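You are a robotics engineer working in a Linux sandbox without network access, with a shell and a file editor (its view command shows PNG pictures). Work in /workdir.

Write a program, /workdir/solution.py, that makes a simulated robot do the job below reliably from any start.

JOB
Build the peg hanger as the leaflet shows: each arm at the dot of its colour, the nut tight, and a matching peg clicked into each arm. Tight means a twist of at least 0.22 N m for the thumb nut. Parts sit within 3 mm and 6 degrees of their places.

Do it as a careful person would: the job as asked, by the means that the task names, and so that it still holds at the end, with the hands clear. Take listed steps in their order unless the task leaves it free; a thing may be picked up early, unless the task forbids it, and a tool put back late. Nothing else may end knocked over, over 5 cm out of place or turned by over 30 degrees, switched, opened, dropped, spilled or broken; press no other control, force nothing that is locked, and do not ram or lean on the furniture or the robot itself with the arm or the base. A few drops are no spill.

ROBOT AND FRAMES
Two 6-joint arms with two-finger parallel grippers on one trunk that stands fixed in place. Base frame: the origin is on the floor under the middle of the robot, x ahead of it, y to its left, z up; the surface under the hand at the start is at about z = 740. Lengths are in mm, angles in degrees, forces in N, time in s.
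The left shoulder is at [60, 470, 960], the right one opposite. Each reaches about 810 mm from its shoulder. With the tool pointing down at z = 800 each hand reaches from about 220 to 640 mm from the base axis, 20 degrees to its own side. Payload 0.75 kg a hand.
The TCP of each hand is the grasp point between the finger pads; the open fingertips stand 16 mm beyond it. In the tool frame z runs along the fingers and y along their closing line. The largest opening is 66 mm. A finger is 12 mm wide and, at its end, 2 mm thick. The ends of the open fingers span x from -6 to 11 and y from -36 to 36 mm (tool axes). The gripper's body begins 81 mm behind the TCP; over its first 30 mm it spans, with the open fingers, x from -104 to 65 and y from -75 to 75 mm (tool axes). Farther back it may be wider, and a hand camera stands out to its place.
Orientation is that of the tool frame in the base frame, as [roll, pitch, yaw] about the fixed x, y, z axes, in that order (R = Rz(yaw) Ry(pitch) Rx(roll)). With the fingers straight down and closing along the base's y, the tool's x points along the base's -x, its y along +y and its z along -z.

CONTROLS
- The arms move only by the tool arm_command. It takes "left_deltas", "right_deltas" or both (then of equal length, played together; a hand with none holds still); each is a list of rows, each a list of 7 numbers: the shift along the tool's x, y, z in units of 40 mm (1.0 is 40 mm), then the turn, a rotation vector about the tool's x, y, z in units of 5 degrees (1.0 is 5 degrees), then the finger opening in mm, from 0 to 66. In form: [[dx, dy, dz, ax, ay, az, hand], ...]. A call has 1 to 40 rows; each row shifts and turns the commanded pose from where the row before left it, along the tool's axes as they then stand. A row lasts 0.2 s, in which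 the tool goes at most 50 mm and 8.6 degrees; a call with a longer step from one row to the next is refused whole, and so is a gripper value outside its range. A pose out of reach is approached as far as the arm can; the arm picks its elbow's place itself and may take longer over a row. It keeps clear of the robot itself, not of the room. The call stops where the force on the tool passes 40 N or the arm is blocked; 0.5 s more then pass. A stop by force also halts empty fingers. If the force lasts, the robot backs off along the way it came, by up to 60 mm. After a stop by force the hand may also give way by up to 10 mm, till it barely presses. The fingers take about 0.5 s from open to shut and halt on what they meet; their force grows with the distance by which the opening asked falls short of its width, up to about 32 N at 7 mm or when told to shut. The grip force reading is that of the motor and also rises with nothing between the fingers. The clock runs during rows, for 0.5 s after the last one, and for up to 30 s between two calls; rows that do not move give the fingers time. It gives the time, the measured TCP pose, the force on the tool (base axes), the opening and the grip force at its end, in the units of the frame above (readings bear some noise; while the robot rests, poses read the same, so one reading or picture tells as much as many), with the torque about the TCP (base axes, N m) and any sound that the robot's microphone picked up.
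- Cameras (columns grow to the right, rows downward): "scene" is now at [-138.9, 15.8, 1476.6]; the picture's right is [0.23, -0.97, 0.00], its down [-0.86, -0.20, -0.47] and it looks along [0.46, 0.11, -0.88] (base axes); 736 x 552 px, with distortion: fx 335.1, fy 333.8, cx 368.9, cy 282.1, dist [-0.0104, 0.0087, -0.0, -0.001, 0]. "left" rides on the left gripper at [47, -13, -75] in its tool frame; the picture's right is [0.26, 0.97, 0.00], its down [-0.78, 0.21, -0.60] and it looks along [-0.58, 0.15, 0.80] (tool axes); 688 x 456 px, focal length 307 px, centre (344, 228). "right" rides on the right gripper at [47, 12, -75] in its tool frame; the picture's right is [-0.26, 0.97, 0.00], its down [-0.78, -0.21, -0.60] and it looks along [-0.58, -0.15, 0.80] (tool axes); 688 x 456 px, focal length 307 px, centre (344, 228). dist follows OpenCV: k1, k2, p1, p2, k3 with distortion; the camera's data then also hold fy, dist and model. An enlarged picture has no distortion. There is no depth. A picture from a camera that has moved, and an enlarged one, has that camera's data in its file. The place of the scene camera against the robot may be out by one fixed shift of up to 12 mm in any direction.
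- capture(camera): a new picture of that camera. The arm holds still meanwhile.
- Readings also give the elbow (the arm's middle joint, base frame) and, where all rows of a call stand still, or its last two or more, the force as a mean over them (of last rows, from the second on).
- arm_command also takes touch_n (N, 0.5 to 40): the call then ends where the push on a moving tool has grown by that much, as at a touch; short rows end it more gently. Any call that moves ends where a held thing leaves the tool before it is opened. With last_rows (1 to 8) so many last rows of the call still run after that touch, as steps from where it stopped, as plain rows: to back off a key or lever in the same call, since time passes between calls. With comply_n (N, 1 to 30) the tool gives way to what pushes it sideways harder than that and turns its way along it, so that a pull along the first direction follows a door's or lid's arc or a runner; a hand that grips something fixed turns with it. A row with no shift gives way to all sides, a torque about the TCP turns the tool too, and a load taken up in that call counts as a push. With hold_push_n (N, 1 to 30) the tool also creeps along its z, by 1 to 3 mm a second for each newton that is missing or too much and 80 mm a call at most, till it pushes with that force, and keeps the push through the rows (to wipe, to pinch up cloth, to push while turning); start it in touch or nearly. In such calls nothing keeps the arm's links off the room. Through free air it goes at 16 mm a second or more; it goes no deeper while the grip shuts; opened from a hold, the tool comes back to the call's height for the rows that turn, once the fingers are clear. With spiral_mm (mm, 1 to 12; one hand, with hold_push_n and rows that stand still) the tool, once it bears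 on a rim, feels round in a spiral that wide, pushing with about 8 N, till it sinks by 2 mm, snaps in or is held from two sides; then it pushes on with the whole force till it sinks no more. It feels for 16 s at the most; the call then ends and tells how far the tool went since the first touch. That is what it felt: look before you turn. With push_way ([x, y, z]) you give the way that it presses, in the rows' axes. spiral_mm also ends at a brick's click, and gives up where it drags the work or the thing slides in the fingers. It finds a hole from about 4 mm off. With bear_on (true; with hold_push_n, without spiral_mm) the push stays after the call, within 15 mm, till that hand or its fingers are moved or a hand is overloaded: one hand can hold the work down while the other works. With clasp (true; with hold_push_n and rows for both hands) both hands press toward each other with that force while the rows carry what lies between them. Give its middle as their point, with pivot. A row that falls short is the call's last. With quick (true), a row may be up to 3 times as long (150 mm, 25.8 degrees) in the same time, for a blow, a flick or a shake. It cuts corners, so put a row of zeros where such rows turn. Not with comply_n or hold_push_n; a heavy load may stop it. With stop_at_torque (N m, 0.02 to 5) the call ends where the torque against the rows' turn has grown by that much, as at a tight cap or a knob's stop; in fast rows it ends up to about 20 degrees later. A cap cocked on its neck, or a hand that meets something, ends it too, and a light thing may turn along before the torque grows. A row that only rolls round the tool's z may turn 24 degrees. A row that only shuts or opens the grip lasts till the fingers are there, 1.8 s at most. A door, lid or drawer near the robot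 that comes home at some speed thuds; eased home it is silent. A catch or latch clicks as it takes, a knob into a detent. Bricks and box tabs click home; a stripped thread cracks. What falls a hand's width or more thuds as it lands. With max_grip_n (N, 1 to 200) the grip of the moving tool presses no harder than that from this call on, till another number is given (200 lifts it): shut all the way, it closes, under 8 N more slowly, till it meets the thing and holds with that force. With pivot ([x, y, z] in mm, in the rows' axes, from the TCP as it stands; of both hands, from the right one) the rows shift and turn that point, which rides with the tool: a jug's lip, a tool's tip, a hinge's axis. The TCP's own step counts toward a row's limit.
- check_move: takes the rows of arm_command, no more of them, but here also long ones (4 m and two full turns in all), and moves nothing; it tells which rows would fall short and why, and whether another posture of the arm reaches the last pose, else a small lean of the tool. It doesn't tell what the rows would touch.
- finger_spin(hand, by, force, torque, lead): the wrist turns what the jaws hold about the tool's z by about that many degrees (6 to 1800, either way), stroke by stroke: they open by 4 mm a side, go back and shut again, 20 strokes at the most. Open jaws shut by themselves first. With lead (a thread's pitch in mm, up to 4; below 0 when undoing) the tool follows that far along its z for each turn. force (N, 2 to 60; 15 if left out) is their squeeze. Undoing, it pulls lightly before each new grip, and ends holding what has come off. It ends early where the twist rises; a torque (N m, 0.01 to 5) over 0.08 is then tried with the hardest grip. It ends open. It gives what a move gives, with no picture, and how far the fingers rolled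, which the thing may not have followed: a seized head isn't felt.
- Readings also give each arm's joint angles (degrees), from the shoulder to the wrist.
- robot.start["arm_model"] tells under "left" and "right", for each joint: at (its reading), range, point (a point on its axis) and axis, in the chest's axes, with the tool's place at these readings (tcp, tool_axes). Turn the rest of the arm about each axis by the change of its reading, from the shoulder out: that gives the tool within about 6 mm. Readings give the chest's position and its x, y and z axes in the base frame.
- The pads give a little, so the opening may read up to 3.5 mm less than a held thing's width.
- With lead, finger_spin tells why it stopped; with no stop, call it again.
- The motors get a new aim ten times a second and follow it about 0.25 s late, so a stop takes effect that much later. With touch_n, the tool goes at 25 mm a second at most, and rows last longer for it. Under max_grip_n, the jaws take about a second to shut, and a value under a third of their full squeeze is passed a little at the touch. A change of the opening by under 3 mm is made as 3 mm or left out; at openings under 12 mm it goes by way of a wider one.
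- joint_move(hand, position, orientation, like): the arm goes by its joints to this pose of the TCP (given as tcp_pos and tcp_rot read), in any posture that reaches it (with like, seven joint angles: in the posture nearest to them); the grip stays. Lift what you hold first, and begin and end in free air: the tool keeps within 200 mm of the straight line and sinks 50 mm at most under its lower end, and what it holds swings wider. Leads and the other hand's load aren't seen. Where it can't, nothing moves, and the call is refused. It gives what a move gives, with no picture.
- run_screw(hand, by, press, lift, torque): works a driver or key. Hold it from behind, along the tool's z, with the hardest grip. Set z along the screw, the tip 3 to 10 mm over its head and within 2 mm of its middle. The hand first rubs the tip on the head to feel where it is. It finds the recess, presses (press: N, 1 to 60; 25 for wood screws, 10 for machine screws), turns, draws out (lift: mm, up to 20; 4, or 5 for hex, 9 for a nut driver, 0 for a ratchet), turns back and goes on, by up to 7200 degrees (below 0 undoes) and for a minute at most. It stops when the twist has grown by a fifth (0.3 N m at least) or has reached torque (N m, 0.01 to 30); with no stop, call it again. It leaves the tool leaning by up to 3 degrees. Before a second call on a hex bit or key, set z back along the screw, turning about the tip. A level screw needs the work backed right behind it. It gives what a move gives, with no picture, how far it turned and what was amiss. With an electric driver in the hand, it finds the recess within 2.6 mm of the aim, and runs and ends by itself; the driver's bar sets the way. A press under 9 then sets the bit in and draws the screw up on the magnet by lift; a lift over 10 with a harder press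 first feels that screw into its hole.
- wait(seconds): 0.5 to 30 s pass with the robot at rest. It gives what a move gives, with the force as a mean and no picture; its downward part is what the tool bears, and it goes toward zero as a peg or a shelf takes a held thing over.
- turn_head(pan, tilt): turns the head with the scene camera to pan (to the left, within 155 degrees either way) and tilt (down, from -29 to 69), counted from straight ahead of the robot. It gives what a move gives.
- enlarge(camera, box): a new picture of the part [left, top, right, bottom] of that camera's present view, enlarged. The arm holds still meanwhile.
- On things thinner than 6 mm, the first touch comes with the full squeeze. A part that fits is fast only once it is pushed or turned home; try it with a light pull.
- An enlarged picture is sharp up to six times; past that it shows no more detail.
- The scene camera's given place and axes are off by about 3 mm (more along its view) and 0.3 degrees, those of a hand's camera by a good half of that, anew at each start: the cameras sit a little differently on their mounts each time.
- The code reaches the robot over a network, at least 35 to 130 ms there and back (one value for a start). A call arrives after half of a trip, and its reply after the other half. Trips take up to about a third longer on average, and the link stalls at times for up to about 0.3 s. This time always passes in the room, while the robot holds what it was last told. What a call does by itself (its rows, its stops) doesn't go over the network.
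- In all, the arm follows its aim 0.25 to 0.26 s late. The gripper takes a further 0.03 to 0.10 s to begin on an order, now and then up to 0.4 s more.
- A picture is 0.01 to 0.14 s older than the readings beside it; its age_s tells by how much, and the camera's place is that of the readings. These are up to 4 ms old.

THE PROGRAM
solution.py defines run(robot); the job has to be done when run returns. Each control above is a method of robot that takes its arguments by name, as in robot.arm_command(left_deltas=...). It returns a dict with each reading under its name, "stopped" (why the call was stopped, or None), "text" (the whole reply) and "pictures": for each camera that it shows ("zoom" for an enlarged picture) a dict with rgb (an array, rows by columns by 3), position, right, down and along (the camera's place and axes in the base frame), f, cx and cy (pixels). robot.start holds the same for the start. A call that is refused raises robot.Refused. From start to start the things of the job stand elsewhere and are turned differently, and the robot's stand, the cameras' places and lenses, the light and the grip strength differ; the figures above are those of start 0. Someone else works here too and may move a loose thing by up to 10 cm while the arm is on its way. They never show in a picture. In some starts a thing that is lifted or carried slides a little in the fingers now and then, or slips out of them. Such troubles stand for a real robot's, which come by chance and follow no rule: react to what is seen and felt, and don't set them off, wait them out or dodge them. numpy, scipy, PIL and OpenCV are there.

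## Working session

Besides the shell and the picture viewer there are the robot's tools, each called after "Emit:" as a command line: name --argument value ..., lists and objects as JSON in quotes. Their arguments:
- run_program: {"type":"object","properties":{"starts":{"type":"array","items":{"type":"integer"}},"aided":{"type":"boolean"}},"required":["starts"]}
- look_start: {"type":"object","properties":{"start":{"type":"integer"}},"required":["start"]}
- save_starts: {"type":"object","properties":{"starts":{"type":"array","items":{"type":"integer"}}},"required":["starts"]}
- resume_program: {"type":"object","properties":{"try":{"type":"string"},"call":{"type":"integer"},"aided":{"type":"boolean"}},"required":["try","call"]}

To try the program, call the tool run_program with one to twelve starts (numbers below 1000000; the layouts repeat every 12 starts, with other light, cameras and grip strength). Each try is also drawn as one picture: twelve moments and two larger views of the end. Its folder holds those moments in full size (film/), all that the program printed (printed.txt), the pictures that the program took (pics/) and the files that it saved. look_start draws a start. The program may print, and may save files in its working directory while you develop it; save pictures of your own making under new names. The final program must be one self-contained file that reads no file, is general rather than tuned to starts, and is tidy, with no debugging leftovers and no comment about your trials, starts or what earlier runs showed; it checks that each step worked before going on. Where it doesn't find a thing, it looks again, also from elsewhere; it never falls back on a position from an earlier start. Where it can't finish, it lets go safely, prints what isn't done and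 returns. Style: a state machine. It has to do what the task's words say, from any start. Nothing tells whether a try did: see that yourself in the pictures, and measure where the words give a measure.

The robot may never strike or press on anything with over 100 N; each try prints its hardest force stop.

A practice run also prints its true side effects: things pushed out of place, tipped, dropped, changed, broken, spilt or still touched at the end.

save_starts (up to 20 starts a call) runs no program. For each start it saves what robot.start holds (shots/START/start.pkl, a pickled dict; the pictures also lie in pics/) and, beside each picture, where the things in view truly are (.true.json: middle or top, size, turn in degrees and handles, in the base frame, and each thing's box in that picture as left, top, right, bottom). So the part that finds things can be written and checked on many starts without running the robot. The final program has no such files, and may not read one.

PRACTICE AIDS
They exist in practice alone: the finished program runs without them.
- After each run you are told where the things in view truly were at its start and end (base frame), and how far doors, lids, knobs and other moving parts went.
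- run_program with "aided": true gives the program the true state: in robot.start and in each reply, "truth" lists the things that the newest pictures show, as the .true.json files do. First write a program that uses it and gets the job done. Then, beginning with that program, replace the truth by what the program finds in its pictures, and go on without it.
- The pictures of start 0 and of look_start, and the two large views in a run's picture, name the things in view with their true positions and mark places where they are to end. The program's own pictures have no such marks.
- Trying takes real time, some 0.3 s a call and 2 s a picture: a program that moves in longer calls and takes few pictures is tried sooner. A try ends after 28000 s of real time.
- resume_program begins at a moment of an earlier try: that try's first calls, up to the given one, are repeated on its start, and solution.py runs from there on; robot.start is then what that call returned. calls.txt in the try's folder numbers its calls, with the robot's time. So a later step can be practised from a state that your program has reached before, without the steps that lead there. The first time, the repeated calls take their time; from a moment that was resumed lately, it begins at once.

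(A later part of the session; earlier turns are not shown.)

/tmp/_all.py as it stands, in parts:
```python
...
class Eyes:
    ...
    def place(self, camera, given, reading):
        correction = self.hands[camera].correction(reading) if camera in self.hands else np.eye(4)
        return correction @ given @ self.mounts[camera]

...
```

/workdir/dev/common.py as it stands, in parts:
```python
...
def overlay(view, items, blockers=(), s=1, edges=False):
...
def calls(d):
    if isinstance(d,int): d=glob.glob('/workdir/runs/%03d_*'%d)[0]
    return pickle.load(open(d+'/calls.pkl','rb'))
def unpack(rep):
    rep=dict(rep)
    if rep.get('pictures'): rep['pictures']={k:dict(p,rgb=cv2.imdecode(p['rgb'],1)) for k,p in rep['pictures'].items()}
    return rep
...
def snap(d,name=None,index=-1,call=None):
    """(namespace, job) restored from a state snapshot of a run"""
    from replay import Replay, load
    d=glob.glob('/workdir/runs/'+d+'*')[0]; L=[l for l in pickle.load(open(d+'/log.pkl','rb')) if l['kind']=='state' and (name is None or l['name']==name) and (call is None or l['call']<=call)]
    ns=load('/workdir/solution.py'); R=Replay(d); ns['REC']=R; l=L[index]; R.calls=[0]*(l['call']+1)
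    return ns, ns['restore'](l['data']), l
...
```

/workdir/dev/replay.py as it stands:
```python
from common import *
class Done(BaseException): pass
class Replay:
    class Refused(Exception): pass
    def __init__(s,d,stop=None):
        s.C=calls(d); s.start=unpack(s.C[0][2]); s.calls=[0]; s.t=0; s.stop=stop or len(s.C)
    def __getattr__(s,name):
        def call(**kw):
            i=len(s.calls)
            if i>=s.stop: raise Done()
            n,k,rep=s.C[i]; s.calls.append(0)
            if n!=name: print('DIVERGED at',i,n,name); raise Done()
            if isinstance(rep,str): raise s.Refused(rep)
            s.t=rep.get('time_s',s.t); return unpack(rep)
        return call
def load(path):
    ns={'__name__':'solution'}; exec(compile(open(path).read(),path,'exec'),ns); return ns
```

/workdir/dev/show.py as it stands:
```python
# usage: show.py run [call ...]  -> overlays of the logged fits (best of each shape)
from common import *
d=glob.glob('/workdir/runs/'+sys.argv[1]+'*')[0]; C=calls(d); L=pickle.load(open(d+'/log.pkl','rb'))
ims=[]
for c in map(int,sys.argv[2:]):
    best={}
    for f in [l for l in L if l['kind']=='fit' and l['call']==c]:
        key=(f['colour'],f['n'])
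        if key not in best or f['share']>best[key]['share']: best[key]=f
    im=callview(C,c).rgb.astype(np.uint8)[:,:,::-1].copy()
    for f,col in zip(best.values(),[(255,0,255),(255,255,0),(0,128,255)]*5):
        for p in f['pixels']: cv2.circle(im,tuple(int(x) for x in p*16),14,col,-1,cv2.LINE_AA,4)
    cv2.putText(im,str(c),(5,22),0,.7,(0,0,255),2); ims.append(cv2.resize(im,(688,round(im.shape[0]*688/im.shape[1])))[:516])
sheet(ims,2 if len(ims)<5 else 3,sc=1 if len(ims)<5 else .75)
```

```bash
cd /workdir; cat src/70_job.py
```

```text
# ---------------------------------------------------------------- the state machine

class Job:
    """Each state is a method that does one step, checks it and returns the next state.

    Start:      find_fixtures -> calibrate -> survey -> choose (-> search -> survey -> choose)
    Each part:  choose -> take (-> set_down -> take | -> hand_over) -> insert -> lower | click -> let_go -> check
    The nut:    choose -> screw -> tighten -> choose
    The end:    choose -> finish
    A setback:  recover -> survey -> choose
    """

    PATIENCE = 8
    TWIST = 0.55

    def __init__(self, robot):
        self.robot = robot
        self.hands = {side: Hand(robot, side) for side in ("left", "right")}
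        self.eyes = Eyes(robot, self.hands)
        self.world = self.seat = self.part = self.attitude = self.rest = self.turner = None
        self.holds, self.leave, self.failed = [], [], []
        self.setbacks, self.searched, self.tight = 0, False, False

    def run(self, state):
        while state:
            try:
                state = state()
            except (Setback, self.robot.Refused) as setback:
                print("Setback:", setback)
                self.setbacks += 1
                self.failed += [hold.key for hold in self.holds[:2]]
                state = self.recover if self.setbacks < self.PATIENCE and self.world else self.finish

    # ------------------------------------------------------------ looking round

    def find_fixtures(self):
        for hand in self.hands.values():
            hand.anchor(hand.parking)
        for pan, tilt in ((0, 48), (0, 44), (6, 52), (-6, 52)):
            self.robot.turn_head(pan=pan, tilt=tilt)
            whole = self.eyes.capture("scene")
            view = self.eyes.zoom("scene", find_stand(whole)[None], 50)
            found = find_hub(view)
            if found:
                hub, colours = found
                fit = fit_shape([(view, [])], hub_shape(colours), hub, (15, 15, 15, 3, 3, 5))
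                hub = self.eyes.calibrate(view, fit, fit.frame)
                self.world = World(self.eyes, self.hands, hub, colours, find_leaflet(whole, hub, [(stand_shape(), hub)]))
                return self.calibrate
        return self.finish

    def calibrate(self):
        """Look at the hub with each hand's camera from several postures, to learn where the hands truly are."""
        hub, room = self.world.hub, self.world.room()
        for hand in self.hands.values():
            for index, angles in enumerate([*self.viewpoints(hand), hand.parking]):
                hand.travel(room, angles, rest=2)
                view = self.eyes.zoom(hand.side, hub.frame[None, :3, 3], 72 if index == 0 else 43)
                start = slide_search(view, hub.shape, hub.frame, 50 if index == 0 else 22)[0]
                fit = fit_shape([(view, [])], hub.shape, start, (15, 15, 15, 4, 4, 4))
                if fit.good(0.75):
                    hub.frame = self.world.stand.frame = self.eyes.calibrate(view, fit, hub.frame)
        return self.survey

    def viewpoints(self, hand):
        """Postures from which a hand's camera sees the hub, with the wrist turned in different ways."""
        middle = self.world.hub.frame[:3, 3]
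        sight = self.eyes.seat(hand.side)[:3, 3], unit([-0.33, -0.08 * hand.links.sign, 0.94])
        for swing, least_tilt, spin, distance in ((0, 28, 0, 300), (28, 42, 0, 180), (15, 40, 60, 190),
                                                  (-15, 40, -60, 190), (-28, 42, 0, 170)):
            for tilt in range(least_tilt, least_tilt + 25, 3):
                axes = tool_axes(bearing(middle - hand.links.shoulder) + swing, tilt) @ rot_z(spin)
                place = middle - axes @ (sight[0] + distance * sight[1])
                angles = hand.links.solve(pose(axes, np.maximum(place, (0, -1000, HUB_TOP + 65))))
                if hand.links.room(angles) > 2:
                    yield angles
                    break

    def survey(self):
        self.world.survey(1)
        self.world.survey(-1)
        return self.choose

    def search(self):
        """Look over the table again, from elsewhere, with the hands' cameras."""
        self.searched = True
        for hand in self.hands.values():
            for swing, reach in ((-10, 300), (22, 520), (42, 520), (55, 260)):
                azimuth = swing * hand.links.sign
                place = hand.links.shoulder + rot_z(azimuth) @ (reach, 0, 45)
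                hand.travel(self.world.room(), hand.solve(pose(tool_axes(azimuth, 10), place)), rest=2)
                self.world.discover(self.eyes.capture(hand.side))
            hand.travel(self.world.room(), hand.parking)
        return self.survey

    def choose(self):
        """Pick a seat of the leaflet's present step, a part for it and the way to bring it there."""
        world = self.world
        empty = [seat for seat in world.seats if not seat.done]
        if world.nut.done and not self.tight:
            return self.screw
        if not empty:
            return self.finish
        for self.seat in [seat for seat in empty if seat.step == empty[0].step]:
            parts = [self.seat.part] if self.seat.part else filter(self.seat.takes, world.loose)
            plans = [(*Planner(self.hands, world.room(part), part, self.failed).plan(*self.seat.goals()), part)
                     for part in parts]
            _, holds, self.part = min(plans, key=lambda plan: plan[0], default=(0, None, None))
            if holds:
                self.holds = holds
                return self.take
        print(f"No {self.seat.name} is in sight and within reach.")
        return self.finish if self.searched else self.search

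    # ------------------------------------------------------------ taking and regripping

    def standoff(self, hold):
        """A pose near a hold from which the hand's camera sees the part."""
        room, hand = self.world.room(), hold.hand
        for back, up in ((28, 22), (14, 32), (0, 45), (24, 45), (10, 60), (0, 80)):
            tool = backed(hold.tool, back, up)
            clearance = room.clearance(apply(tool, hand.gripper.cloud(hand.opening)), 2)
            if clearance > -3 and hand.links.room(hand.links.solve(tool)) > -2:
                break
        return tool

    def take(self):
        hold, part = self.holds[0], self.part
        hand = hold.hand
        hand.opening = min(hold.opening + 8, WIDEST)
        standoff = self.standoff(hold)
        hand.travel(self.world.room(), hand.solve(raised(standoff, 15)), arrive=standoff)
        self.world.look_closely(hand, part)
        tool = hold.tool_at(part.frame)
        above = raised(tool, max(24, part.corners[:, 2].max() - tool[2, 3] + 20))
        hand.opening = hold.opening
        hand.follow(hand.line(hand.frame, above) + hand.line(above, raised(tool, 10), 8))
        hand.nudge(raised(tool, 4), PINCH)
        hand.steer(tool, PINCH, 1.0, 0.8)
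        self.grasp(hand, hold.grip)
        if self.seat.part is part:
            self.seat.part = None
            self.world.loose.append(part)
        if self.seat.plugged(part):
            self.holds = [hold, hold]
            return self.click
        return self.onward(self.way_out(hand))

    def grasp(self, hand, grip):
        """Shut the fingers on the part, which they centre and square between them."""
        part = self.part
        hand.set_fingers(0)
        if not -4.5 < hand.width - grip.width < 2:
            raise Setback(f"the {hand.side} hand missed the {part.name}")
        for other in self.hands.values():
            other.load = None
        hold = inverse(hand.frame) @ part.frame
        axes = turn_onto(hold[:3, :3] @ grip.frame[:3, 1], (0, 1, 0)) @ hold[:3, :3]
        hand.load, hand.sounds = part, ""
        hand.hold = pose(axes, apply(hold, grip.point) * (1, 0, 1) - axes @ grip.point)
        part.frame = hand.frame @ hand.hold

    def way_out(self, hand):
        """Tool poses that lift a load, drawing it out from under the stand's rim first if need be."""
        outward = (hand.load.corners - self.world.stand.frame[:3, 3]) * [1, 1, 0]
        nearest = outward[np.linalg.norm(outward, axis=1).argmin()]
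        under = hand.load.middle[2] < TABLE + 25 and norm(nearest) < STAND_RADIUS + 16
        shift = unit(nearest) * (STAND_RADIUS + 18 - norm(nearest)) * under
        steps = [(0, 5), (0, 12), (0, 26), (1, 26), (1, 45), (1, 80)][:6 if isinstance(hand.load, Peg) else 5]
        return hand.reachable([shifted(hand.frame, shift * share + height * UP) for share, height in steps])

    def onward(self, leave):
        """The state that brings the held part to the next hold, leaving by some tool poses."""
        self.leave = leave
        if self.holds[1].frame[2, 3] < HUB_TOP + STAND_FLOOR:
            return self.set_down
        return self.insert if len(self.holds) == 2 else self.hand_over

    def carry(self, hand, frame):
        """Bring the load to a pose, from above."""
        tool = frame @ inverse(hand.hold)
        hand.travel(self.world.room(), hand.solve(raised(tool, 20)), self.leave, tool)

    def release(self, hand, opening):
        hand.set_fingers(opening)
        hand.load = None

    def withdraw(self, hand):
        """Draw an empty hand clear and park it: back from a part in the air, else upward."""
        room = self.world.room()
        if hand.frame[2, 3] > HUB_TOP + 100:
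            frames = [backed(hand.frame, back) for back in (8, 20, 50)]
        else:
            frames = [raised(hand.frame, height) for height in (6, 15, 45, 70)]
            if room.clearance(apply(frames[2], hand.gripper.cloud(hand.opening)), 2) > 0:
                frames.pop()
        hand.travel(room, hand.parking, hand.reachable(frames), rest=0)
        hand.anchor(hand.parking)

    def lay(self, hold):
        hand, part = hold.hand, hold.hand.load
        tool = hold.frame @ inverse(hand.hold)
        if self.world.room().hand_clearance(hand.gripper, tool, hand.width)[0] < -6:
            raise Setback(f"the {hand.side} hand has no room to lay the {part.name} down")
        self.carry(hand, raised(hold.frame, 22))
        hand.follow(hand.line(hand.frame, raised(tool, 5), 8))
        hand.nudge(raised(tool, -2), PINCH, touching=True)
        self.release(hand, hold.grip.opening)
        part.frame = part.laid(hold.frame[:3, :3], 0, part.middle, TABLE)

    def set_down(self):
        """Lay the part on the table, to take it again with another grip."""
        hand = self.holds[1].hand
        self.lay(self.holds[1])
        self.holds = self.holds[2:]
        if self.holds and self.holds[0].hand is hand:
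            hand.follow(hand.line(hand.frame, raised(hand.frame, 45)))
        else:
            self.withdraw(hand)
        return self.take if self.holds else self.survey

    def hand_over(self):
        """Pass the part to the other hand in the air."""
        give, get = self.holds[1:3]
        giver, taker, part, room = give.hand, get.hand, self.part, self.world.room()
        giver.travel(room, giver.solve(give.frame @ inverse(giver.hold)), self.leave, rest=2)
        taker.opening = get.opening
        tool = get.tool_at(part.frame)
        taker.travel(room, taker.solve(backed(tool, 60)), arrive=backed(tool, 35))
        self.world.look_closely(taker, part)
        giver.hold, tool = inverse(giver.frame) @ part.frame, get.tool_at(part.frame)
        taker.follow(taker.line(taker.frame, backed(tool, 18)) + taker.line(backed(tool, 18), backed(tool, 3), 6))
        taker.steer(tool, PINCH, 0.8, 0.8)
        self.grasp(taker, get.grip)
        self.release(giver, give.opening)
        self.withdraw(giver)
        self.holds = self.holds[2:]
        return self.onward([])

    # ------------------------------------------------------------ putting parts in

    def at_height(self, height):
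        """The tool pose that holds the part in line with its seat, this high above its place."""
        hold = self.holds[1]
        frame = self.seat.frame @ pose(self.attitude, height * UP)
        return frame @ inverse(hold.hand.hold)

    def insert(self):
        """Line the part up over its seat by sight and lower it in; where it lands on the rim, feel for the hole."""
        hold, seat, part, room = self.holds[1], self.seat, self.part, self.world.room()
        hand, goal = hold.hand, inverse(seat.frame) @ hold.frame
        self.attitude, self.rest = goal[:3, :3], goal[2, 3]
        self.carry(hand, seat.frame @ pose(self.attitude, (seat.entry + 16) * UP))
        for _ in range(4):
            self.world.locate(hand, seat)
            if room.hand_clearance(hand.gripper, self.at_height(self.rest), hand.width)[0] < -6:
                raise Setback(f"the {part.name} sits too askew in the {hand.side} hand")
            hand.follow(hand.line(hand.frame, self.at_height(seat.entry + 8), 6))
            hand.nudge(self.at_height(seat.entry + 5), hand.tip)
            self.world.locate(hand, seat)
            hand.steer(self.at_height(seat.entry + 2), hand.tip, 0.6, 1.0, 3)
            for depth in (5, 7):
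                if not seat.bites(part):
                    hand.nudge(self.at_height(seat.entry - depth), hand.tip, touching=True)
            if seat.kind is Peg:
                hand.press(self.at_height(0), hand.tip, 3)
            if not seat.bites(part):
                hand.feel(2)
            if seat.plugged(part):
                return self.click
            if seat.kind is Disc and seat.gap(part) < seat.entry / 2:
                return self.lower
            if seat.bites(part):
                self.world.locate(hand, seat)
            if seat.bites(part) and seat.offset(part) < seat.slack:
                return self.click if seat.kind is Peg else self.lower
            hand.follow(hand.line(hand.frame, raised(hand.frame, seat.entry + 14 - seat.gap(part)), 6))
        raise Setback(f"the {part.name} does not go in")

    def lower(self):
        hand = self.holds[1].hand
        for _ in range(5):
            gap = self.seat.gap(self.part)
            if gap > self.rest + 1.5:
                hand.nudge(self.at_height(max(gap - 10, self.rest - 2)), hand.tip, touching=True)
        return self.let_go

    def plumb(self, hand):
        """The tool pose in which the held peg stands upright with its tip where it is."""
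        frame, tip = self.part.frame, self.part.tip
        axes = turn_onto(frame[:3, 2], UP) @ frame[:3, :3]
        return pose(axes, apply(frame, tip) - axes @ tip) @ inverse(hand.hold)

    def square(self, hand):
        """Look at a plugged peg and set it upright under a light push, until it is."""
        for _ in range(3):
            hand.press(self.plumb(hand), hand.tip, 5)
            self.world.locate(hand, self.seat)
            if lean_of(self.part.frame) < 2.5:
                break

    def click(self):
        """Push a peg straight down, harder and harder, until it clicks; it may swing in the fingers meanwhile."""
        hand, seat, part = self.holds[1].hand, self.seat, self.part
        if hand.adrift:
            hand.anchor(hand.angles)
        for _ in range(3):
            goal = self.plumb(hand)
            for force in (7, 11, 15, 19, 23, 26, 29):
                if "snap" not in hand.sounds and seat.gap(part) > -3.5 and norm(hand.miss(goal, hand.tip)[:2]) < 6:
                    hand.press(goal, hand.tip, force)
            self.square(hand)
            if "snap" in hand.sounds or seat.gap(part) < 0.6:
                break
        hand.press(hand.frame, hand.tip, 0)
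        return self.let_go

    def let_go(self):
        hold = self.holds[1]
        self.release(hold.hand, hold.opening)
        self.world.loose.remove(self.part)
        self.seat.part = self.part
        self.withdraw(hold.hand)
        return self.check

    def check(self):
        if self.seat.kind is Peg:
            self.world.realign()
        if not self.verify(self.seat):
            raise Setback(f"the {self.seat.name} is not home")
        self.holds, self.failed, self.setbacks, self.searched = [], [], 0, False
        return self.choose

    def verify(self, seat):
        """Whether a seat's part is home. One that is not there at all is struck off."""
        if not self.world.inspect(seat):
            seat.part = None
        seat.done = seat.part is not None and seat.holds(seat.part)
        return seat.done

    # ------------------------------------------------------------ turning the nut

    def swing(self, hand, tilt, count):
        """The tool poses of a stroke that turns the nut clockwise by one lobe."""
        seat = self.world.nut
        middle = seat.frame[:3, 3] + max(seat.gap(seat.part), 0) * UP
        azimuths = bearing(middle - hand.links.shoulder) + np.linspace(22.5, -22.5, count)
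        grip = Grip((1, 0, 10), tool_axes(0, tilt), 0, 0)
        return np.array([upright(azimuth, middle) @ grip.frame for azimuth in azimuths])

    def screw(self):
        """Run the nut down with a grip so light that it slips before the thread can suffer."""
        seat = self.world.nut

        def effort(way):
            return strain(way[0].links, way[0].links.solve(self.swing(*way, 5))).max() + abs(way[1] - 38) / 30

        hand, tilt = self.turner = min(itertools.product(self.hands.values(), range(26, 55, 4)), key=effort)
        hand.opening, tool = 54, self.swing(hand, tilt, 2)[-1]
        hand.travel(self.world.room(), hand.solve(raised(tool, 30)), arrive=tool)
        for stroke in range(int(8 * seat.gap(seat.part) / Nut.PITCH)):
            if stroke % 12 == 11:
                hand.set_fingers(54)
                hand.anchor(hand.angles)
            hand.stroke([hand.solve(tool) for tool in self.swing(hand, tilt, 4)], 54, 32.5)
            seat.part.frame = raised(seat.part.frame, -Nut.PITCH / 8)
            if hand.moment[2] > 0.3:
                break
        return self.tighten

    def tighten(self):
        """Turn on with the full grip, in small steps, until the wrist feels twice the twist that is asked."""
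        (hand, tilt), seat = self.turner, self.world.nut
        tools, twisted = self.swing(hand, tilt, 8), False
        for _ in range(12):
            hand.set_fingers(54)
            hand.follow([hand.solve(tool) for tool in tools[-2::-1]], 1)
            hand.nudge(tools[0], PINCH)
            hand.set_fingers(0)
            if hand.width < 30:
                raise Setback(f"the {hand.side} hand missed the nut")
            for aim in hand.aims_along([hand.solve(tool) for tool in tools[1:]]):
                if not twisted:
                    hand.move([aim])
                    twisted = hand.moment[2] > self.TWIST
            if twisted:
                break
        hand.set_fingers(54)
        self.withdraw(hand)
        self.world.realign()
        self.tight = self.verify(seat) and twisted and seat.gap(seat.part) < 2.5
        if not self.tight:
            raise Setback("the nut is not tight")
        return self.choose

    # ------------------------------------------------------------ getting out of trouble

    def put_aside(self, hand):
        """Lay a load on a free part of the table or, with no way there, on whatever is under it."""
        room = self.world.room()
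        try:
            self.leave = self.way_out(hand)
            self.lay(Planner(self.hands, room, hand.load).aside(hand))
        except Setback:
            height = room.clearance(apply(hand.frame, hand.cloud), 0)
            for frame in hand.reachable([raised(hand.frame, -height)] * bool(height > 3)):
                hand.send(hand.aims_along(hand.line(hand.frame, frame)))
            self.release(hand, min(hand.width + 12, WIDEST))

    def clear_hands(self):
        """Open the empty hands, put down what is still held, and park both."""
        for hand in sorted(self.hands.values(), key=lambda hand: hand.gripping):
            if hand.gripping and self.seat.plugged(hand.load):
                self.let_go()
            elif hand.gripping:
                self.put_aside(hand)
            elif hand.opening == 0:
                if hand.load in self.world.loose:
                    self.world.loose.remove(hand.load)
                self.release(hand, min(hand.width + 12, WIDEST))
            if np.abs(hand.angles - hand.parking).max() > 5:
                self.withdraw(hand)

    def recover(self):
        self.clear_hands()
        self.holds = []
        for seat in self.world.seats:
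            if seat.part and not seat.done:
                self.verify(seat)
        return self.survey

    def finish(self):
        if self.world is None:
            print("Not done: the hub was not found, so nothing was built.")
            return None
        try:
            self.clear_hands()
        except (Setback, self.robot.Refused) as setback:
            print("Could not clear the hands:", setback)
        missing = [f"{seat.name} (step {seat.step})" for seat in self.world.seats if not seat.done]
        missing += ["tightening the nut (step 5)"] * (not self.tight)
        print("Not done: " + ", ".join(missing) if missing else "The peg hanger is built.")
        return None


def run(robot):
    job = Job(robot)
    job.run(job.find_fixtures)
```

```bash
cd /workdir; cat dev/trace.py; cat dev/mk.sh dev/sum.sh dev/lg.sh dev/z4.py dev/ed.py
```

```text
# ---- development tracing and snapshots
import io as _io, base64 as _b64, zlib as _zlib, pickle as _pickle, os as _os
VERBOSE = 1
def _wrap(cls, name, after):
    old = getattr(cls, name)
    def new(self, *a, **k):
        before = self.angles.copy() if cls is Hand else None
        out = old(self, *a, **k); after(self, out, before, *a, **k); return out
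    new.__name__ = name; setattr(cls, name, new)
def _nudged(H, out, before, goal, point, touching=False):
    if VERBOSE: note('   nudge' + '!' * touching, -H.miss(goal, point), 'dq', H.angles - before, 'way', H.way.round().astype(int), 'bias', H.bias, 'Fz', H.force[2], H.reply.get('heard') or '')
_wrap(Hand, 'nudge', _nudged)
_wrap(Hand, 'follow', lambda H, out, b, path, rest=0: VERBOSE and note('   follow', len(path), -H.miss(H.links.forward(path[-1]), PINCH), 'bias', H.bias))
_wrap(Hand, 'press', lambda H, out, b, goal, point, force: note('   press', force, -H.miss(goal, point), 'dQ', H.angles - b, 'B', H.bias, H.force, H.width, H.reply.get('heard') or '', 'SHORT' * ('out of reach' in H.reply['text'])))
_wrap(Hand, 'move', lambda H, out, b, aims, *a, **k: len(aims) == 1 and H.width > 30 and H.opening == 0 and H.load is None and note('   turn', H.width, H.moment[2], H.reply.get('heard') or ''))
_wrap(Hand, 'feel', lambda H, out, b, force: note('   feel', H.miss(H.links.forward(b), H.tip) * -1, str(H.reply['stopped'])[30:90], _sound(H)))
def _sound(H): return H.reply.get('heard') or ''
_wrap(Hand, 'set_fingers', lambda H, out, b, opening, **k: note('   fingers', opening, H.width, H.miss(H.links.forward(b), PINCH) * -1, H.reply.get('heard') or '', H.moment[2]))
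_fit_shape = fit_shape
QUIET = [0]
_realign = World.realign
def realign(self):
    QUIET[0] = 1; before = [s.frame for s in self.seats if s.kind is Peg]; _realign(self); QUIET[0] = 0
    note('   realigned', np.array([norm((s.frame - b)[:2, 3]) for s, b in zip([s for s in self.seats if s.kind is Peg], before)]))
World.realign = realign
def fit_shape(sights, shape, start, spread, reaches=(3.0, 1.5, 0.8, 0.5)):
    f = _fit_shape(sights, shape, start, spread, reaches)
    if len(reaches) > 3 and not QUIET[0]:
        note('   fit', '+'.join(v.camera[0] for v, _ in sights), shape.colour or 'hub', len(shape.corners), f.share, f.count, twist(inverse(start) @ f.frame), *(['sd', np.sqrt(np.diag(f.covariance))] if f.count and VERBOSE > 1 else []))
        for v, bl in sights:
            pts = [px for _, px, *_r in visible_outlines(v, shape, f.frame, bl)]
            LOG.append(dict(kind='fit', call=v.call, at=len(REC.calls) - 1, cam=v.frame, colour=shape.colour, n=len(shape.corners), prior=start, frame=f.frame, share=f.share, pixels=np.vstack(pts + [np.zeros((0, 2))]).astype(np.float32)))
    return f
_view = Eyes.view
def _viewed(self, camera, picture):
    v = _view(self, camera, picture); v.call = len(REC.calls) - 1; return v
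Eyes.view = _viewed
def _located(W, out, b, hand, seat):
    F = inverse(seat.frame) @ hand.load.frame
    note('   located tip', apply(F, hand.load.tip) - hand.load.tip, 'turn', unrot(F[:3, :3]))
_wrap(World, 'locate', _located)
_wrap(World, 'inspect', lambda W, out, b, seat: note('   inspected', out, seat.name, 'gap', seat.gap(seat.part), 'off', seat.offset(seat.part), 'turn', unrot((inverse(seat.frame) @ seat.part.frame)[:3, :3])))
def _desc(h):
    T = h.tool; q = h.hand.links.solve(T)
    return '%s(%d,%d az%d t%d%s b%d)' % (h.hand.side[0].upper(), h.grip.point[0], h.grip.point[2], bearing(T[:3, 2]), angle_between(T[:3, 2], -UP), '^' if T[2, 0] > 0.01 else '', q[2] - 11.2) + (" skew%d" % norm(unrot(h.approach.frame[:3, :3] @ h.grip.frame[:3, :3].T)) if h.approach is not h.grip else "")
_KINDS = (Arm, Peg, Disc, Nut)
class _P(_pickle.Pickler):
    def persistent_id(s, o):
        if o is REC: return ('robot',)
        if isinstance(o, type) and globals().get(o.__name__) is o and o.__module__ == __name__: return ('cls', o.__name__)
        if isinstance(o, Gripper): return ('gripper', 'right' if o.palm.solids[0].corners[:, 1].mean() > 0 else 'left')
        if isinstance(o, Grip):
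            for k in _KINDS:
                for i, g in enumerate(k.grips):
                    if g is o: return ('grip', k.__name__, i)
        if isinstance(o, Shape):
            for (k, c), sh in Part.shapes.items():
                if sh is o: return ('shape', k.__name__, c)
        if isinstance(o, np.ndarray) and o.size > 100000: return ('none',)
class _U(_pickle.Unpickler):
    def persistent_load(s, p):
        g = globals()
        if p[0] == 'robot': return REC
        if p[0] == 'cls': return g[p[1]]
        if p[0] == 'gripper': return Gripper(p[1])
        if p[0] == 'grip': return g[p[1]].grips[p[2]]
        if p[0] == 'shape': return g[p[1]](p[2]).shape
def snapshot(job):
    b = _io.BytesIO(); _P(b).dump(job); return _zlib.compress(b.getvalue())
def restore(data):
    return _U(_io.BytesIO(_zlib.decompress(data))).load()
STOP = lambda job, name: False
def _state(name):
    old = getattr(Job, name)
    def new(self):
        if type(REC).__name__ == 'Recorder':
            LOG.append(dict(kind='state', name=name, call=len(REC.calls) - 1, data=snapshot(self)))
        note('==', name, *([self.part.name, round(heading(self.seat.frame))] + [_desc(h) for h in self.holds] if name == 'take' else []))
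        if STOP(self, name): return None
        return old(self)
    new.__name__ = name; setattr(Job, name, new)
for _n in 'find_fixtures calibrate survey choose take set_down hand_over insert lower click screw let_go check recover tighten search review finish'.split():
    if hasattr(Job, _n): _state(_n)
#!/bin/sh
# usage: mk.sh [extra files in dev/]  -> development solution.py with the recorder
cd /workdir; (cat src/[0-9]*.py; for f in "$@"; do cat dev/$f; done; cat dev/rec.py) > solution.py; python3 -m py_compile solution.py
#!/bin/sh
# usage: sum.sh RUN -> one line per part and every setback
for d in /workdir/runs/$1*; do echo "## $d"; grep -E "DROP|== (take|screw|tighten|search|finish)|inspected|Setback|feel|Not done|built|Traceback|Error|No .* is in sight|Could not|real time" $d/trace.txt | sed -E 's/ +/ /g; s/\[ /[/g; s/ turn .*//; s/inspected True [a-z]+ [a-z]+/ ->/; s/feel .*/feel/' | awk '{ if ($0 ~ / -> |feel/) { sub(/^\[[^]]*\]/,""); printf "%s", $0 } else printf "\n%s", $0 } END {print ""}' | sed -E 's/== take //; s/ az/ /g' | cut -c1-190; done
#!/bin/sh
# usage: lg.sh RUN first last [extra grep -v pattern]
awk -v a=$2 -v b=$3 '{ if (match($0,/^\[[0-9]+/)) n=substr($0,2,RLENGTH-1)+0; if (n>=a && n<=b) print }' /workdir/runs/$1*/trace.txt | grep -v -E "${4:-zzzz}" | sed -E 's/ +/ /g; s/ dq .*Fz/ Fz/; s/ bias .*//; s/\[ /[/g' | cut -c1-170
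"""replay the surveys after the drops with the present code"""
from common import *
import replay
ims=[]
for a in sys.argv[1:]:
    run,c=a.split(':'); c=int(c); C=calls(glob.glob('/workdir/runs/'+run+'*')[0])
    ns,job,l=snap(run,'survey',call=c); w=job.world; ns['VERBOSE']=0; ns['QUIET'][0]=1
    v=ns['View'](list(unpack(C[c][2])['pictures'].values())[0]); v.camera='scene'; v.call=c; v.frame=job.eyes.place('scene',v.frame,None)
    job.eyes.zoom=lambda *a: v; before=list(w.loose)
    import io,contextlib
    with contextlib.redirect_stdout(io.StringIO()): w.survey(1)
    print(a,'lost',[p.name for p in before if p not in w.loose],'new',[(p.name,p.middle.round().tolist(),p.frame[2,:3].round(2).tolist()) for p in w.loose if p not in before])
    im=overlay(v,[p.item for p in w.loose],s=2); new=[p for p in w.loose if p not in before]
    at=v.pixels(new[0].middle if new else (w.rack or w.hub).middle)*2; x,y=np.clip(at-[260,200],0,np.array(im.shape[1::-1])-[520,400]).astype(int)
    ims.append(im[y:y+400,x:x+520])
sheet(ims,3)
import glob
def sub(*args):
    """sub([path,] old, new): replace the one occurrence, searching all of src unless a path is given"""
    a,b=args[-2:]
    files=[args[0]] if len(args)==3 and '/' in args[0] else glob.glob('/workdir/src/[0-9]*.py')
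    hits=[f for f in files for _ in range(open(f).read().count(a))]
    if len(hits)!=1: print('!! FAILED',len(hits),a[:110]); return
    s=open(hits[0]).read(); open(hits[0],'w').write(s.replace(a,b))
```

```bash
cd /workdir; sh dev/sum.sh 034_start3; sh dev/lg.sh 034_start3 0 90 'follow|nudge' | head -70; grep -n "enlarge" runs/034_start3/calls.txt | head -24
```

```text
## /workdir/runs/034_start3

[31 45s 88r] green arm 0 L(28,7 -165 t29^ b102) L(28,7 -114 t52^ b68) R(53,7 105 t45 b81) R(53,7 39 t0 b112)
Setback: the green arm is not where it was
[37 59s 108r] green arm 0 L(28,7 104 t0 b119) L(28,7 -119 t45 b64) R(53,7 32 t48^ b83) R(53,7 -140 t19^ b93)
Setback: the green arm is not where it was
[43 70s 127r] green arm 0 L(3,12 -24 t23 b78) L(3,12 -59 t24 b57) R(38,7 -59 t40 b57) R(38,7 0 t40 b37)
[50 81s 146r] DROP at [542.47 102.06 883.81] 8 26
Setback: dropped on purpose
[57 88s 161r] red arm 90 L(53,7 -179 t29^ b42) L(53,7 -89 t30^ b39)  -> gap 0.01 off 0.48
No green arm is in sight and within reach.
[84 118s 229r] == search
No green arm is in sight and within reach.
[104 146s 307r] == finish
Not done: green arm (step 2), green peg (step 6), red peg (step 6)
real time 307
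[0 0s 0r] == find_fixtures
[5 6s 12r] fit s hub 40 0.98 112 [-2.62 0.2 2.76 0.13 -0.01 0.12]
[5 6s 13r] == calibrate
[7 9s 18r] fit l hub 40 0.98 112 [2.95 -2.73 -3.44 1.27 -0.8 -1.22]
[9 12s 22r] fit l hub 40 0.99 114 [-1.19 0.78 1.01 -0.63 -0.07 -0.35]
[11 14s 28r] fit l hub 40 0.98 112 [-0.71 0.36 0.43 0.03 0. -0.05]
[13 18s 35r] fit l hub 40 0.99 113 [-0.13 0.16 0.01 -0.06 -0.22 0.01]
[15 21s 40r] fit l hub 40 1.0 113 [0.14 -0.12 0.22 0.02 -0.26 0.08]
[17 25s 47r] fit l hub 40 0.96 111 [1.27 -3.41 -1.56 0.69 -0.15 0.21]
[19 28s 53r] fit r hub 40 0.98 113 [3.06 2.26 -3.9 -1.62 0.49 1.6 ]
[21 31s 57r] fit r hub 40 1.0 115 [0.11 -0.08 -0.16 0.25 -0.11 0.28]
[23 34s 63r] fit r hub 40 1.0 114 [-0.23 -0.04 0.02 0.12 -0.08 0.03]
[25 38s 68r] fit r hub 40 1.0 112 [0.09 -0.31 -0.14 0.18 -0.09 0.21]
[27 41s 73r] fit r hub 40 0.99 114 [0.02 0.14 0.2 0.15 -0.03 0.12]
[29 45s 81r] fit r hub 40 1.0 114 [0.68 0.69 -0.2 -0.14 0.01 -0.09]
[29 45s 81r] == survey
[30 45s 84r] loose green arm [269 264 749] l90; red arm [461 234 749] l0; green arm [523 95 749] l0; red arm [585 184 749] l0
[31 45s 87r] loose green arm [269 264 749] l90; red arm [461 234 749] l0; green arm [523 95 749] l0; red arm [585 184 749] l0; green peg [536 -186 786] l0; red peg [538 -
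[31 45s 87r] == choose
[31 45s 88r] == take green arm 0 L(28,7 az-165 t29^ b102) L(28,7 az-114 t52^ b68) R(53,7 az105 t45 b81) R(53,7 az39 t0 b112)
[33 53s 97r] fit l green 128 0.37 54 [0.04 0.21 2.46 0.03 0.49 0.01]
Setback: the green arm is not where it was
[33 53s 97r] == recover
[35 59s 105r] == survey
[36 59s 106r] loose green arm [269 264 749] l90; red arm [461 234 749] l0; green arm [523 95 749] l0; red arm [585 184 749] l0; green peg [536 -186 786] l0; red peg [538 
[37 59s 107r] loose green arm [269 264 749] l90; red arm [461 234 749] l0; green arm [523 95 749] l0; red arm [585 184 749] l0; green peg [536 -186 786] l0; red peg [538 
[37 59s 107r] == choose
[37 59s 108r] == take green arm 0 L(28,7 az104 t0 b119) L(28,7 az-119 t45 b64) R(53,7 az32 t48^ b83) R(53,7 az-140 t19^ b93)
[39 64s 116r] fit l green 128 0.54 71 [-1.68 3.17 0.64 -0.15 0.55 -0.16]
Setback: the green arm is not where it was
[39 64s 116r] == recover
[41 70s 124r] == survey
[42 70s 125r] loose green arm [269 264 749] l90; red arm [461 234 749] l0; green arm [523 95 749] l0; red arm [585 184 749] l0; green peg [536 -186 786] l0; red peg [538 
[43 70s 126r] loose green arm [269 264 749] l90; red arm [461 234 749] l0; green arm [523 95 749] l0; red arm [585 184 749] l0; green peg [536 -186 786] l0; red peg [538 
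[43 70s 126r] == choose
[43 70s 127r] == take green arm 0 L(3,12 az-24 t23 b78) L(3,12 az-59 t24 b57) R(38,7 az-59 t40 b57) R(38,7 az0 t40 b37)
[45 74s 135r] fit l green 128 0.96 177 [0.39 -0.25 0.51 -0.3 0.44 -0.11]
[49 78s 142r] fingers 0 15.7 [0.72 -2.02 0.36 -0.37 -0.37 -0.06] -0.03
[49 78s 142r] == set_down
[50 81s 146r] DROP at [542.47 102.06 883.81] 8 26
[51 82s 148r] heard thud
Setback: dropped on purpose
[52 83s 150r] == recover
[53 84s 152r] fingers 12.0 11.9 [-0.54 0.05 0.09 -0.06 0.2 0.16] -0.08
[55 88s 158r] == survey
[56 88s 159r] loose green arm [269 264 749] l90; red arm [461 234 749] l0; red arm [585 184 749] l0; green peg [536 -186 786] l0; red peg [538 -282 786] l0; green peg [59
[57 88s 160r] loose green arm [269 264 749] l90; red arm [461 234 749] l0; red arm [585 184 749] l0; green peg [536 -186 786] l0; red peg [538 -282 786] l0; green peg [59
[57 88s 160r] == choose
[57 88s 161r] == take red arm 90 L(53,7 az-179 t29^ b42) L(53,7 az-89 t30^ b39)
[59 94s 169r] fit l red 128 0.87 178 [-0.82 0.07 1.21 0.59 0.12 -0. ]
[63 98s 174r] fingers 0 8.8 [0.09 0.11 -0.6 -0.02 0.09 -0.05] 0.03
[63 98s 174r] == insert
[65 102s 184r] fit s hub 40 0.98 112 [-0.07 -0.01 0. -0. -0.02 -0.07]
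[66 102s 184r] fit r hub 40 1.0 108 [0.42 0.52 -0.2 -0.03 0.02 0.03]
[66 102s 184r] fit s+r red 128 0.98 279 [0.67 -0.77 -0.25 -1.45 0.43 0.49]
[66 102s 185r] located tip [2.51 -1.88 30.25] turn [-1.65 0.48 0.83]
[69 105s 191r] fit s hub 40 0.97 111 [0.01 -0.03 0. 0. -0.02 0.01]
[70 105s 193r] fit r hub 40 1.0 108 [0.44 0.53 -0.13 -0.02 0.03 0.03]
[70 105s 193r] fit s+r red 128 0.96 248 [0.04 -1.22 -1.25 -0.73 -0.13 0.15]
[70 105s 193r] located tip [-0.1 -1.94 17.97] turn [-0.92 -0.2 0.13]
[76 109s 209r] fit s hub 40 0.96 110 [-0.25 -0.2 -0. -0. -0.01 1.13]
[77 109s 210r] fit r hub 40 1.0 103 [0.47 0.58 -0.21 -0.05 0.06 0.07]
[77 109s 210r] fit s+r red 128 0.42 122 [0.1 0.99 -0. 0.37 0.04 0.04]
[77 109s 210r] fit s+r red 128 0.4 115 [-4.75 0.9 -1.72 0.51 0.04 0.06]
[77 109s 210r] fit s+r red 128 0.41 118 [1.28 0.57 -6.01 0.29 -6.32 0.23]
[77 109s 210r] fit s+r red 128 0.42 122 [0.1 0.99 -0. 0.37 0.04 0.04]
[77 109s 210r] located tip [-0.04 0.49 6.45] turn [0.79 0.04 -1.24]
[77 109s 210r] == lower
[78 111s 213r] == let_go
[79 112s 216r] fingers 22.0 21.7 [0.01 0.41 -0.74 0.1 -0.02 0.02] -0.11
5:5 6.0 s enlarge
7:7 9.4 s enlarge
9:9 11.6 s enlarge
11:11 14.5 s enlarge
13:13 18.2 s enlarge
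15:15 21.4 s enlarge
17:17 24.9 s enlarge
19:19 28.2 s enlarge
21:21 30.8 s enlarge
23:23 34.0 s enlarge
25:25 37.7 s enlarge
27:27 40.9 s enlarge
29:29 45.3 s enlarge
30:30 45.6 s enlarge
31:31 46.8 s enlarge
33:33 53.0 s enlarge
36:36 58.7 s enlarge
37:37 58.9 s enlarge
39:39 64.3 s enlarge
42:42 69.5 s enlarge
43:43 69.8 s enlarge
45:45 74.4 s enlarge
56:56 88.2 s enlarge
57:57 88.5 s enlarge
```

```bash
cd /workdir; cat dev/common.py dev/rec.py dev/z3.py; cat dev/v17.py | head -60
```

```text
import glob, pickle, os, sys, json
_src = ''.join(open(f).read() for f in sorted(glob.glob('/workdir/src/[0-9]*.py')))
open('/tmp/_all.py','w').write(_src)
exec(compile(_src, '/tmp/_all.py', 'exec'))
np.set_printoptions(precision=2, suppress=True, linewidth=170)
def runlog(n):
    d = glob.glob('/workdir/runs/%03d_*'%n)[0] if isinstance(n,int) else n
    return d, pickle.load(open(d+'/log.pkl','rb'))
def getview(n, name):
    d, L = runlog(n)
    l = [l for l in L if l['kind']=='pic' and l['name']==name][0]
    v = View(dict(l['pic'], rgb=cv2.imread(f'{d}/{name}.png')[:,:,::-1].copy())); v.log = l
    return v
def overlay(view, items, blockers=(), s=1, edges=False):
    im = cv2.resize(view.rgb.astype(np.uint8)[:,:,::-1].copy(), None, fx=s, fy=s, interpolation=cv2.INTER_CUBIC)
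    for shape, frame in items:
        if edges or (not shape.colour and not shape.marks):
            E = np.vstack([so.edges for so in shape.solids]); eye = apply(inverse(frame), view.eye)
            sight = unit(eye-E[:,0]); ok = ~shape.hides(eye, E[:,0]+0.3*unit(E[:,2]+E[:,3]))
            ok &= (apply(frame,E[:,0])-view.eye)@view.frame[:3,2]>5
            for p in view.pixels(apply(frame,E[ok,0])):
                if np.abs(p).max()<5000: cv2.circle(im, tuple(int(x) for x in ((p+.5)*s-.5)*16), 12, (0,0,255), -1, cv2.LINE_AA, 4)
        for pts, px, n, _l, c in visible_outlines(view, shape, frame, blockers):
            for p in px: cv2.circle(im, tuple(int(x) for x in ((p+.5)*s-.5)*16), 14, (255,0,255), -1, cv2.LINE_AA, 4)
    return im
def sheet(ims, cols, out='/workdir/m1.png', sc=1):
    h=max(i.shape[0] for i in ims); w=max(i.shape[1] for i in ims)
    W=np.zeros((h*((len(ims)+cols-1)//cols), w*cols,3),np.uint8)
    for k,i in enumerate(ims): W[(k//cols)*h:(k//cols)*h+i.shape[0],(k%cols)*w:(k%cols)*w+i.shape[1]]=i
    cv2.imwrite(out, cv2.resize(W,None,fx=sc,fy=sc,interpolation=cv2.INTER_AREA))
from scipy.optimize import least_squares
from scipy.spatial import cKDTree
def calibrate(make, p, keys, obs, rounds=3, reach=5, prior=None):
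    """obs: list of [view, frame, blockers]; frames are refined in place"""
    for it in range(rounds):
        sh=make(p); data=[]
        for v,F,bl in obs:
            pts=[]
            for _,px,n,_l,c in visible_outlines(v,sh,F,bl):
                o,ok=find_edges(v,px,n,c,reach); pts.append(np.c_[(px+n*o[:,None]),n*4][ok])
            data.append(np.vstack(pts))
        cache={}
        def one(sh,i,d):
            v,F,bl=obs[i]; F=F@untwist(d)
            M=np.vstack([np.c_[px,n*4] for _,px,n,_l,c in visible_outlines(v,sh,F,[])])
            j=cKDTree(M).query(data[i])[1]
            return ((data[i][:,:2]-M[j,:2])*M[j,2:]/4).sum(1)
        x=np.array([p[k] for k in keys]); D=np.zeros((len(obs),6))
        for gn in range(2):
            sh=make(dict(p,**dict(zip(keys,x)))); r0=[one(sh,i,D[i]) for i in range(len(obs))]; r=np.concatenate(r0)
            J=np.zeros((len(r),len(keys)+6*len(obs)))
            for a,k in enumerate(keys):
                x2=x.copy(); x2[a]+=.05; s2=make(dict(p,**dict(zip(keys,x2))))
                J[:,a]=(np.concatenate([one(s2,i,D[i]) for i in range(len(obs))])-r)/.05
            o=0
            for i in range(len(obs)):
                for a in range(6):
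                    d=D[i].copy(); d[a]+=.03; J[o:o+len(r0[i]),len(keys)+6*i+a]=(one(sh,i,d)-r0[i])/.03
                o+=len(r0[i])
            w=1/(1+(r/1.0)**2); w[np.abs(J).max(1)>40]=0
            A=J.T@(J*w[:,None])+np.eye(J.shape[1])*2; s=-np.linalg.solve(A,J.T@(w*r))
            x+=s[:len(keys)]; D+=s[len(keys):].reshape(-1,6)
        p.update(zip(keys,x))
        for i in range(len(obs)): obs[i][1]=obs[i][1]@untwist(D[i])
        print('rms',np.sqrt(np.median(r**2)).round(2),{k:round(float(p[k]),2) for k in keys})
    print('sd',np.sqrt(np.diag(np.linalg.inv(A)))[:len(keys)]*.5)
def silhouette(v,sh,F,s=1):
    im=np.zeros((int(v.height*s),int(v.width*s)),np.uint8)
    for so in sh.solids:
        cv2.fillConvexPoly(im,cv2.convexHull((v.pixels(apply(F,so.corners))*s).round().astype(np.int32)),1)
    return im
def coarse(v,sh,F,R=80):
    m=silhouette(v,sh,F).astype(np.float32); t=cv2.copyMakeBorder(v.map(sh.colour)*2-1,R,R,R,R,cv2.BORDER_CONSTANT,value=0)
    c=cv2.matchTemplate(t,m,cv2.TM_CCORR); s=np.array(cv2.minMaxLoc(c)[3])-R
    c=v.pixels(apply(F,sh.corners.mean(0))); return pose(None,v.eye)@pose(turn_onto(v.rays(c),v.rays(c+s)))@pose(None,-v.eye)@F

def calls(d):
    if isinstance(d,int): d=glob.glob('/workdir/runs/%03d_*'%d)[0]
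    return pickle.load(open(d+'/calls.pkl','rb'))
def unpack(rep):
    rep=dict(rep)
    if rep.get('pictures'): rep['pictures']={k:dict(p,rgb=cv2.imdecode(p['rgb'],1)) for k,p in rep['pictures'].items()}
    return rep
def callview(C,i,frame=None):
    v=View(list(unpack(C[i][2])['pictures'].values())[0])
    if frame is not None: v.frame=frame
    return v

def snap(d,name=None,index=-1,call=None):
    """(namespace, job) restored from a state snapshot of a run"""
    from replay import Replay, load
    d=glob.glob('/workdir/runs/'+d+'*')[0]; L=[l for l in pickle.load(open(d+'/log.pkl','rb')) if l['kind']=='state' and (name is None or l['name']==name) and (call is None or l['call']<=call)]
    ns=load('/workdir/solution.py'); R=Replay(d); ns['REC']=R; l=L[index]; R.calls=[0]*(l['call']+1)
    return ns, ns['restore'](l['data']), l
def scatter(series, title='', size=(420,330)):
    X=np.concatenate([s[0] for s in series]); Y=np.concatenate([s[1] for s in series])
    im=np.full((size[1],size[0],3),255,np.uint8); x0,x1,y0,y1=X.min(),X.max(),Y.min(),Y.max()
    px=lambda x,y:(int(20+(x-x0)/(x1-x0+1e-9)*(size[0]-40)),int(size[1]-20-(y-y0)/(y1-y0+1e-9)*(size[1]-50)))
    cv2.line(im,px(0,y0),px(0,y1),(200,200,200)); cv2.line(im,px(x0,0),px(x1,0),(200,200,200))
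    for (xs,ys),c in zip(series,[(200,0,0),(0,0,220),(0,150,0),(0,150,220)]):
        for x,y in zip(xs,ys): cv2.circle(im,px(x,y),2,c,-1)
    cv2.putText(im,'%s x %.2f..%.2f y %.2f..%.2f'%(title,x0,x1,y0,y1),(4,16),0,.5,(0,0,0),1); return im

# ---- development recorder
import pickle as _pickle, time as _time
np.set_printoptions(precision=2, suppress=True, linewidth=200)
LOG = []; _T0 = _time.time()
class Recorder:
    def __init__(s, robot):
        s.r = robot; s.Refused = robot.Refused; s.start = robot.start; s.calls = [('start', {}, s.pack(robot.start))]; s.t = 0
    def pack(s, rep):
        rep = dict(rep)
        if rep.get('pictures'):
            rep['pictures'] = {k: dict(p, rgb=cv2.imencode('.png', np.ascontiguousarray(p['rgb']))[1]) for k, p in rep['pictures'].items()}
        return rep
    def __getattr__(s, name):
        def call(**kw):
            try: rep = getattr(s.r, name)(**kw)
            except s.r.Refused as e:
                s.calls.append((name, kw, 'REFUSED ' + str(e))); raise
            s.calls.append((name, kw, s.pack(rep))); s.t = rep.get('time_s', s.t)
            return rep
        return call
import builtins as _b
def _trace(*a):
    if type(REC).__name__ != 'Recorder': return _b.print(*a)
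    with open('trace.txt', 'a') as f: _b.print(*a, file=f)
def print(*a):
    _b.print(*[str(x)[:110] for x in a])
    if type(REC).__name__ == 'Recorder': _trace(*a)
def note(*a):
    _trace('[%d %.0fs %.0fr]' % (len(REC.calls) - 1, REC.t, _time.time() - _T0), *[x.round(2) if isinstance(x, np.ndarray) else round(float(x), 2) if isinstance(x, (float, np.floating)) else x for x in a])
_run = run
def run(robot):
    global REC
    if type(robot).__name__ in ('Replay', 'Fake'):
        REC = robot
        return _run(robot)
    REC = Recorder(robot); t0 = _time.time()
    try: _run(REC)
    finally:
        _pickle.dump(REC.calls, open('calls.pkl', 'wb')); _pickle.dump(LOG, open('log.pkl', 'wb'))
        print('real time', round(_time.time() - t0))
from common import *
rows=pickle.load(open('/tmp/holes.pkl','rb'))
for lo,hi in((.35,.5),(.5,.7),(.7,1.01)):
    R=[r for r in rows if r[2]=='take' and lo<r[5]<=hi]; print(lo,hi,len(R),np.sort([r[-1] for r in R])[::-1][:8].round(2))
def contrast(view,frame,z):
    c=np.r_[Arm.SOCKET[:2],z]
    def light(r,count): return sample(view.rgb,view.pixels(apply(frame,circle(r,z,c[:2],count)))[None]).sum(-1)[0]
    hole=np.concatenate([light(r,8) for r in (0.8,2.2)]); ring=light(7,16)
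    return np.percentile(hole,25)/np.median(ring)
out=[]
for d in sorted(glob.glob('/workdir/runs/03[123]*')):
    C=calls(d); L=[l for l in pickle.load(open(d+'/log.pkl','rb')) if l['kind']=='state']
    idx=[i for i,l in enumerate(L) if l['name']=='choose' and L[i-1]['name']=='survey']
    seen=set()
    for i in idx:
        try: ns,job,l=snap(d.split('/')[-1],None,i)
        except Exception as e: print('skip',d,e); break
        w=job.world
        for c in (l['call']-1,l['call']):
            v=callview(C,c); v.camera='scene'; v.frame=job.eyes.place('scene',v.frame,None)
            for p in w.loose:
                if isinstance(p,ns['Arm']):
                    s=apply(p.frame,Arm.SOCKET); key=(c%1,tuple(s.round()))
                    if v.inside(v.pixels(s),8) and key not in seen:
                        seen.add(key); hid=ns['covered'](v,apply(p.frame,circle(7,18.6,Arm.SOCKET[:2],8)),w.blockers(v,p)).mean()
                        out.append((round(contrast(v,p.frame,18.6),2),d[-11:],c,p.name,round(float(unit(v.eye-s)@p.frame[:3,2]),2),float(hid),round(v.scale(s),2)))
out.sort(reverse=True); print(len(out),np.percentile([o[0] for o in out],[0,25,50,75,90]))
for o in out[:16]: print(o)
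import time
from common import *
from replay import Replay
def desc(h):
    T=h.tool; q=h.hand.links.solve(T)
    return '%s(%d,%d az%d t%d%s b%d w%d c%.1f)'%(h.hand.side[0].upper(),h.grip.point[0],h.grip.point[2],bearing(T[:3,2]),angle_between(T[:3,2],-UP),'^' if T[2,0]>0.01 else '',q[2]-11.2,q[4],h.cost)+(" skew%d" % norm(unrot(h.approach.frame[:3, :3] @ h.grip.frame[:3, :3].T)) if h.approach is not h.grip else "")
def layout(k):
    fn=f'/tmp/lay{k}.pkl'; d=f'/workdir/runs/010_start{k}'; C=calls(d); s=callview(C,4); v=callview(C,5); R=Replay(d)
    hands={x:Hand(R,x) for x in('left','right')}
    HUB,cols=find_hub(v); sh=hub_shape(cols); HUB=fit_shape([(v,[])],sh,HUB,[15,15,.1,.3,.3,5]).frame
    stand=(stand_shape(),HUB); leaf=find_leaflet(s,HUB,[stand])
    ground=lambda v,px: HUB_TOP+STAND_FLOOR if norm((v.on_plane(px,815)-HUB[:3,3])[:2])<105 else TABLE
    truth=[x for i in (6,7) for x in C[i][2]['truth']]; found=[]
    if os.path.exists(fn): found=[globals()[n](c,F) for n,c,F in pickle.load(open(fn,'rb'))]
    else:
        for i in (6,7):
            found+=find_parts(callview(C,i),ground,[stand,(sh,HUB)],[p.item for p in found]+[(Shape([lathe([(46,-18),(46,0)])]),HUB),leaf])
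        pickle.dump([(type(p).__name__,p.colour,p.frame) for p in found],open(fn,'wb'))
    off=np.median([min((np.array(x['centre'])-p.middle for x in truth),key=norm) for p in found],0)*[1,1,0]
    HUB=upright(heading(HUB),HUB[:3,3]+off); stand=(stand[0],HUB)
    yaw=[x['yaw'] for x in truth if 'peg' in x['name']][0]
    for p in found:
        p.frame=shifted(p.frame,off)
        if isinstance(p,Peg): p.frame=upright(yaw,[*p.frame[:2,3],760])
    return hands,Thing(sh,HUB),cols,[World.PLATFORM.item,stand,(sh,HUB),leaf],found
if __name__=='__main__':
  for k in map(int,sys.argv[2:]):
    hands,hub,cols,fix,found=layout(k); worst=float(sys.argv[1])
    print('layout',k%12,hub.frame[:2,3].round(),len(found)); T=time.time()
    for seat in seats_on(hub,cols):
        t=time.time(); plans=[]
        for p in [p for p in found if type(p) is seat.kind and p.colour==seat.colour and not hasattr(p,'used')]:
            room=Room(fix+[o.item for o in found if o is not p])
            plans.append((*Planner(hands,room,p).plan(*seat.goals()),p))
        c,h,p=min(plans,key=lambda x:x[0]); p.used=1; at=p.middle[:2].round(); p.frame=seat.frame; seat.part=p
        if c>worst: print('  %-10s %4d %.1f %.1fs'%(p.name,heading(seat.frame),c,time.time()-t),at,' '.join(map(desc,h or [])), ('yaw%d'%wrap(heading(h[-1].frame)-heading(seat.frame))) if h and seat.kind is Peg else '')
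    print('  time',round(time.time()-T))
```

```bash
cd /workdir/dev; cat > z6.py <<'EOF'
from common import *
run,c=sys.argv[1].split(':'); c=int(c); C=calls(glob.glob('/workdir/runs/'+run+'*')[0])
ns,job,l=snap(run,'choose',call=c+1); w=job.world
v=ns['View'](list(unpack(C[c][2])['pictures'].values())[0]); v.camera='scene'; v.frame=job.eyes.place('scene',v.frame,None)
im=overlay(v,[p.item for p in w.loose],s=2)
cv2.imwrite('/workdir/m1.png',im)
EOF
python3 z6.py 034_start3:30; python3 show.py 034_start3 33 39; cp ../m1.png ../m2.png;  python3 z6.py 034_start3:30; ls ../runs/034_start3
```

```text
calls.pkl
calls.txt
film
film.png
log.pkl
pics
printed.txt
solution.py
trace.txt
```

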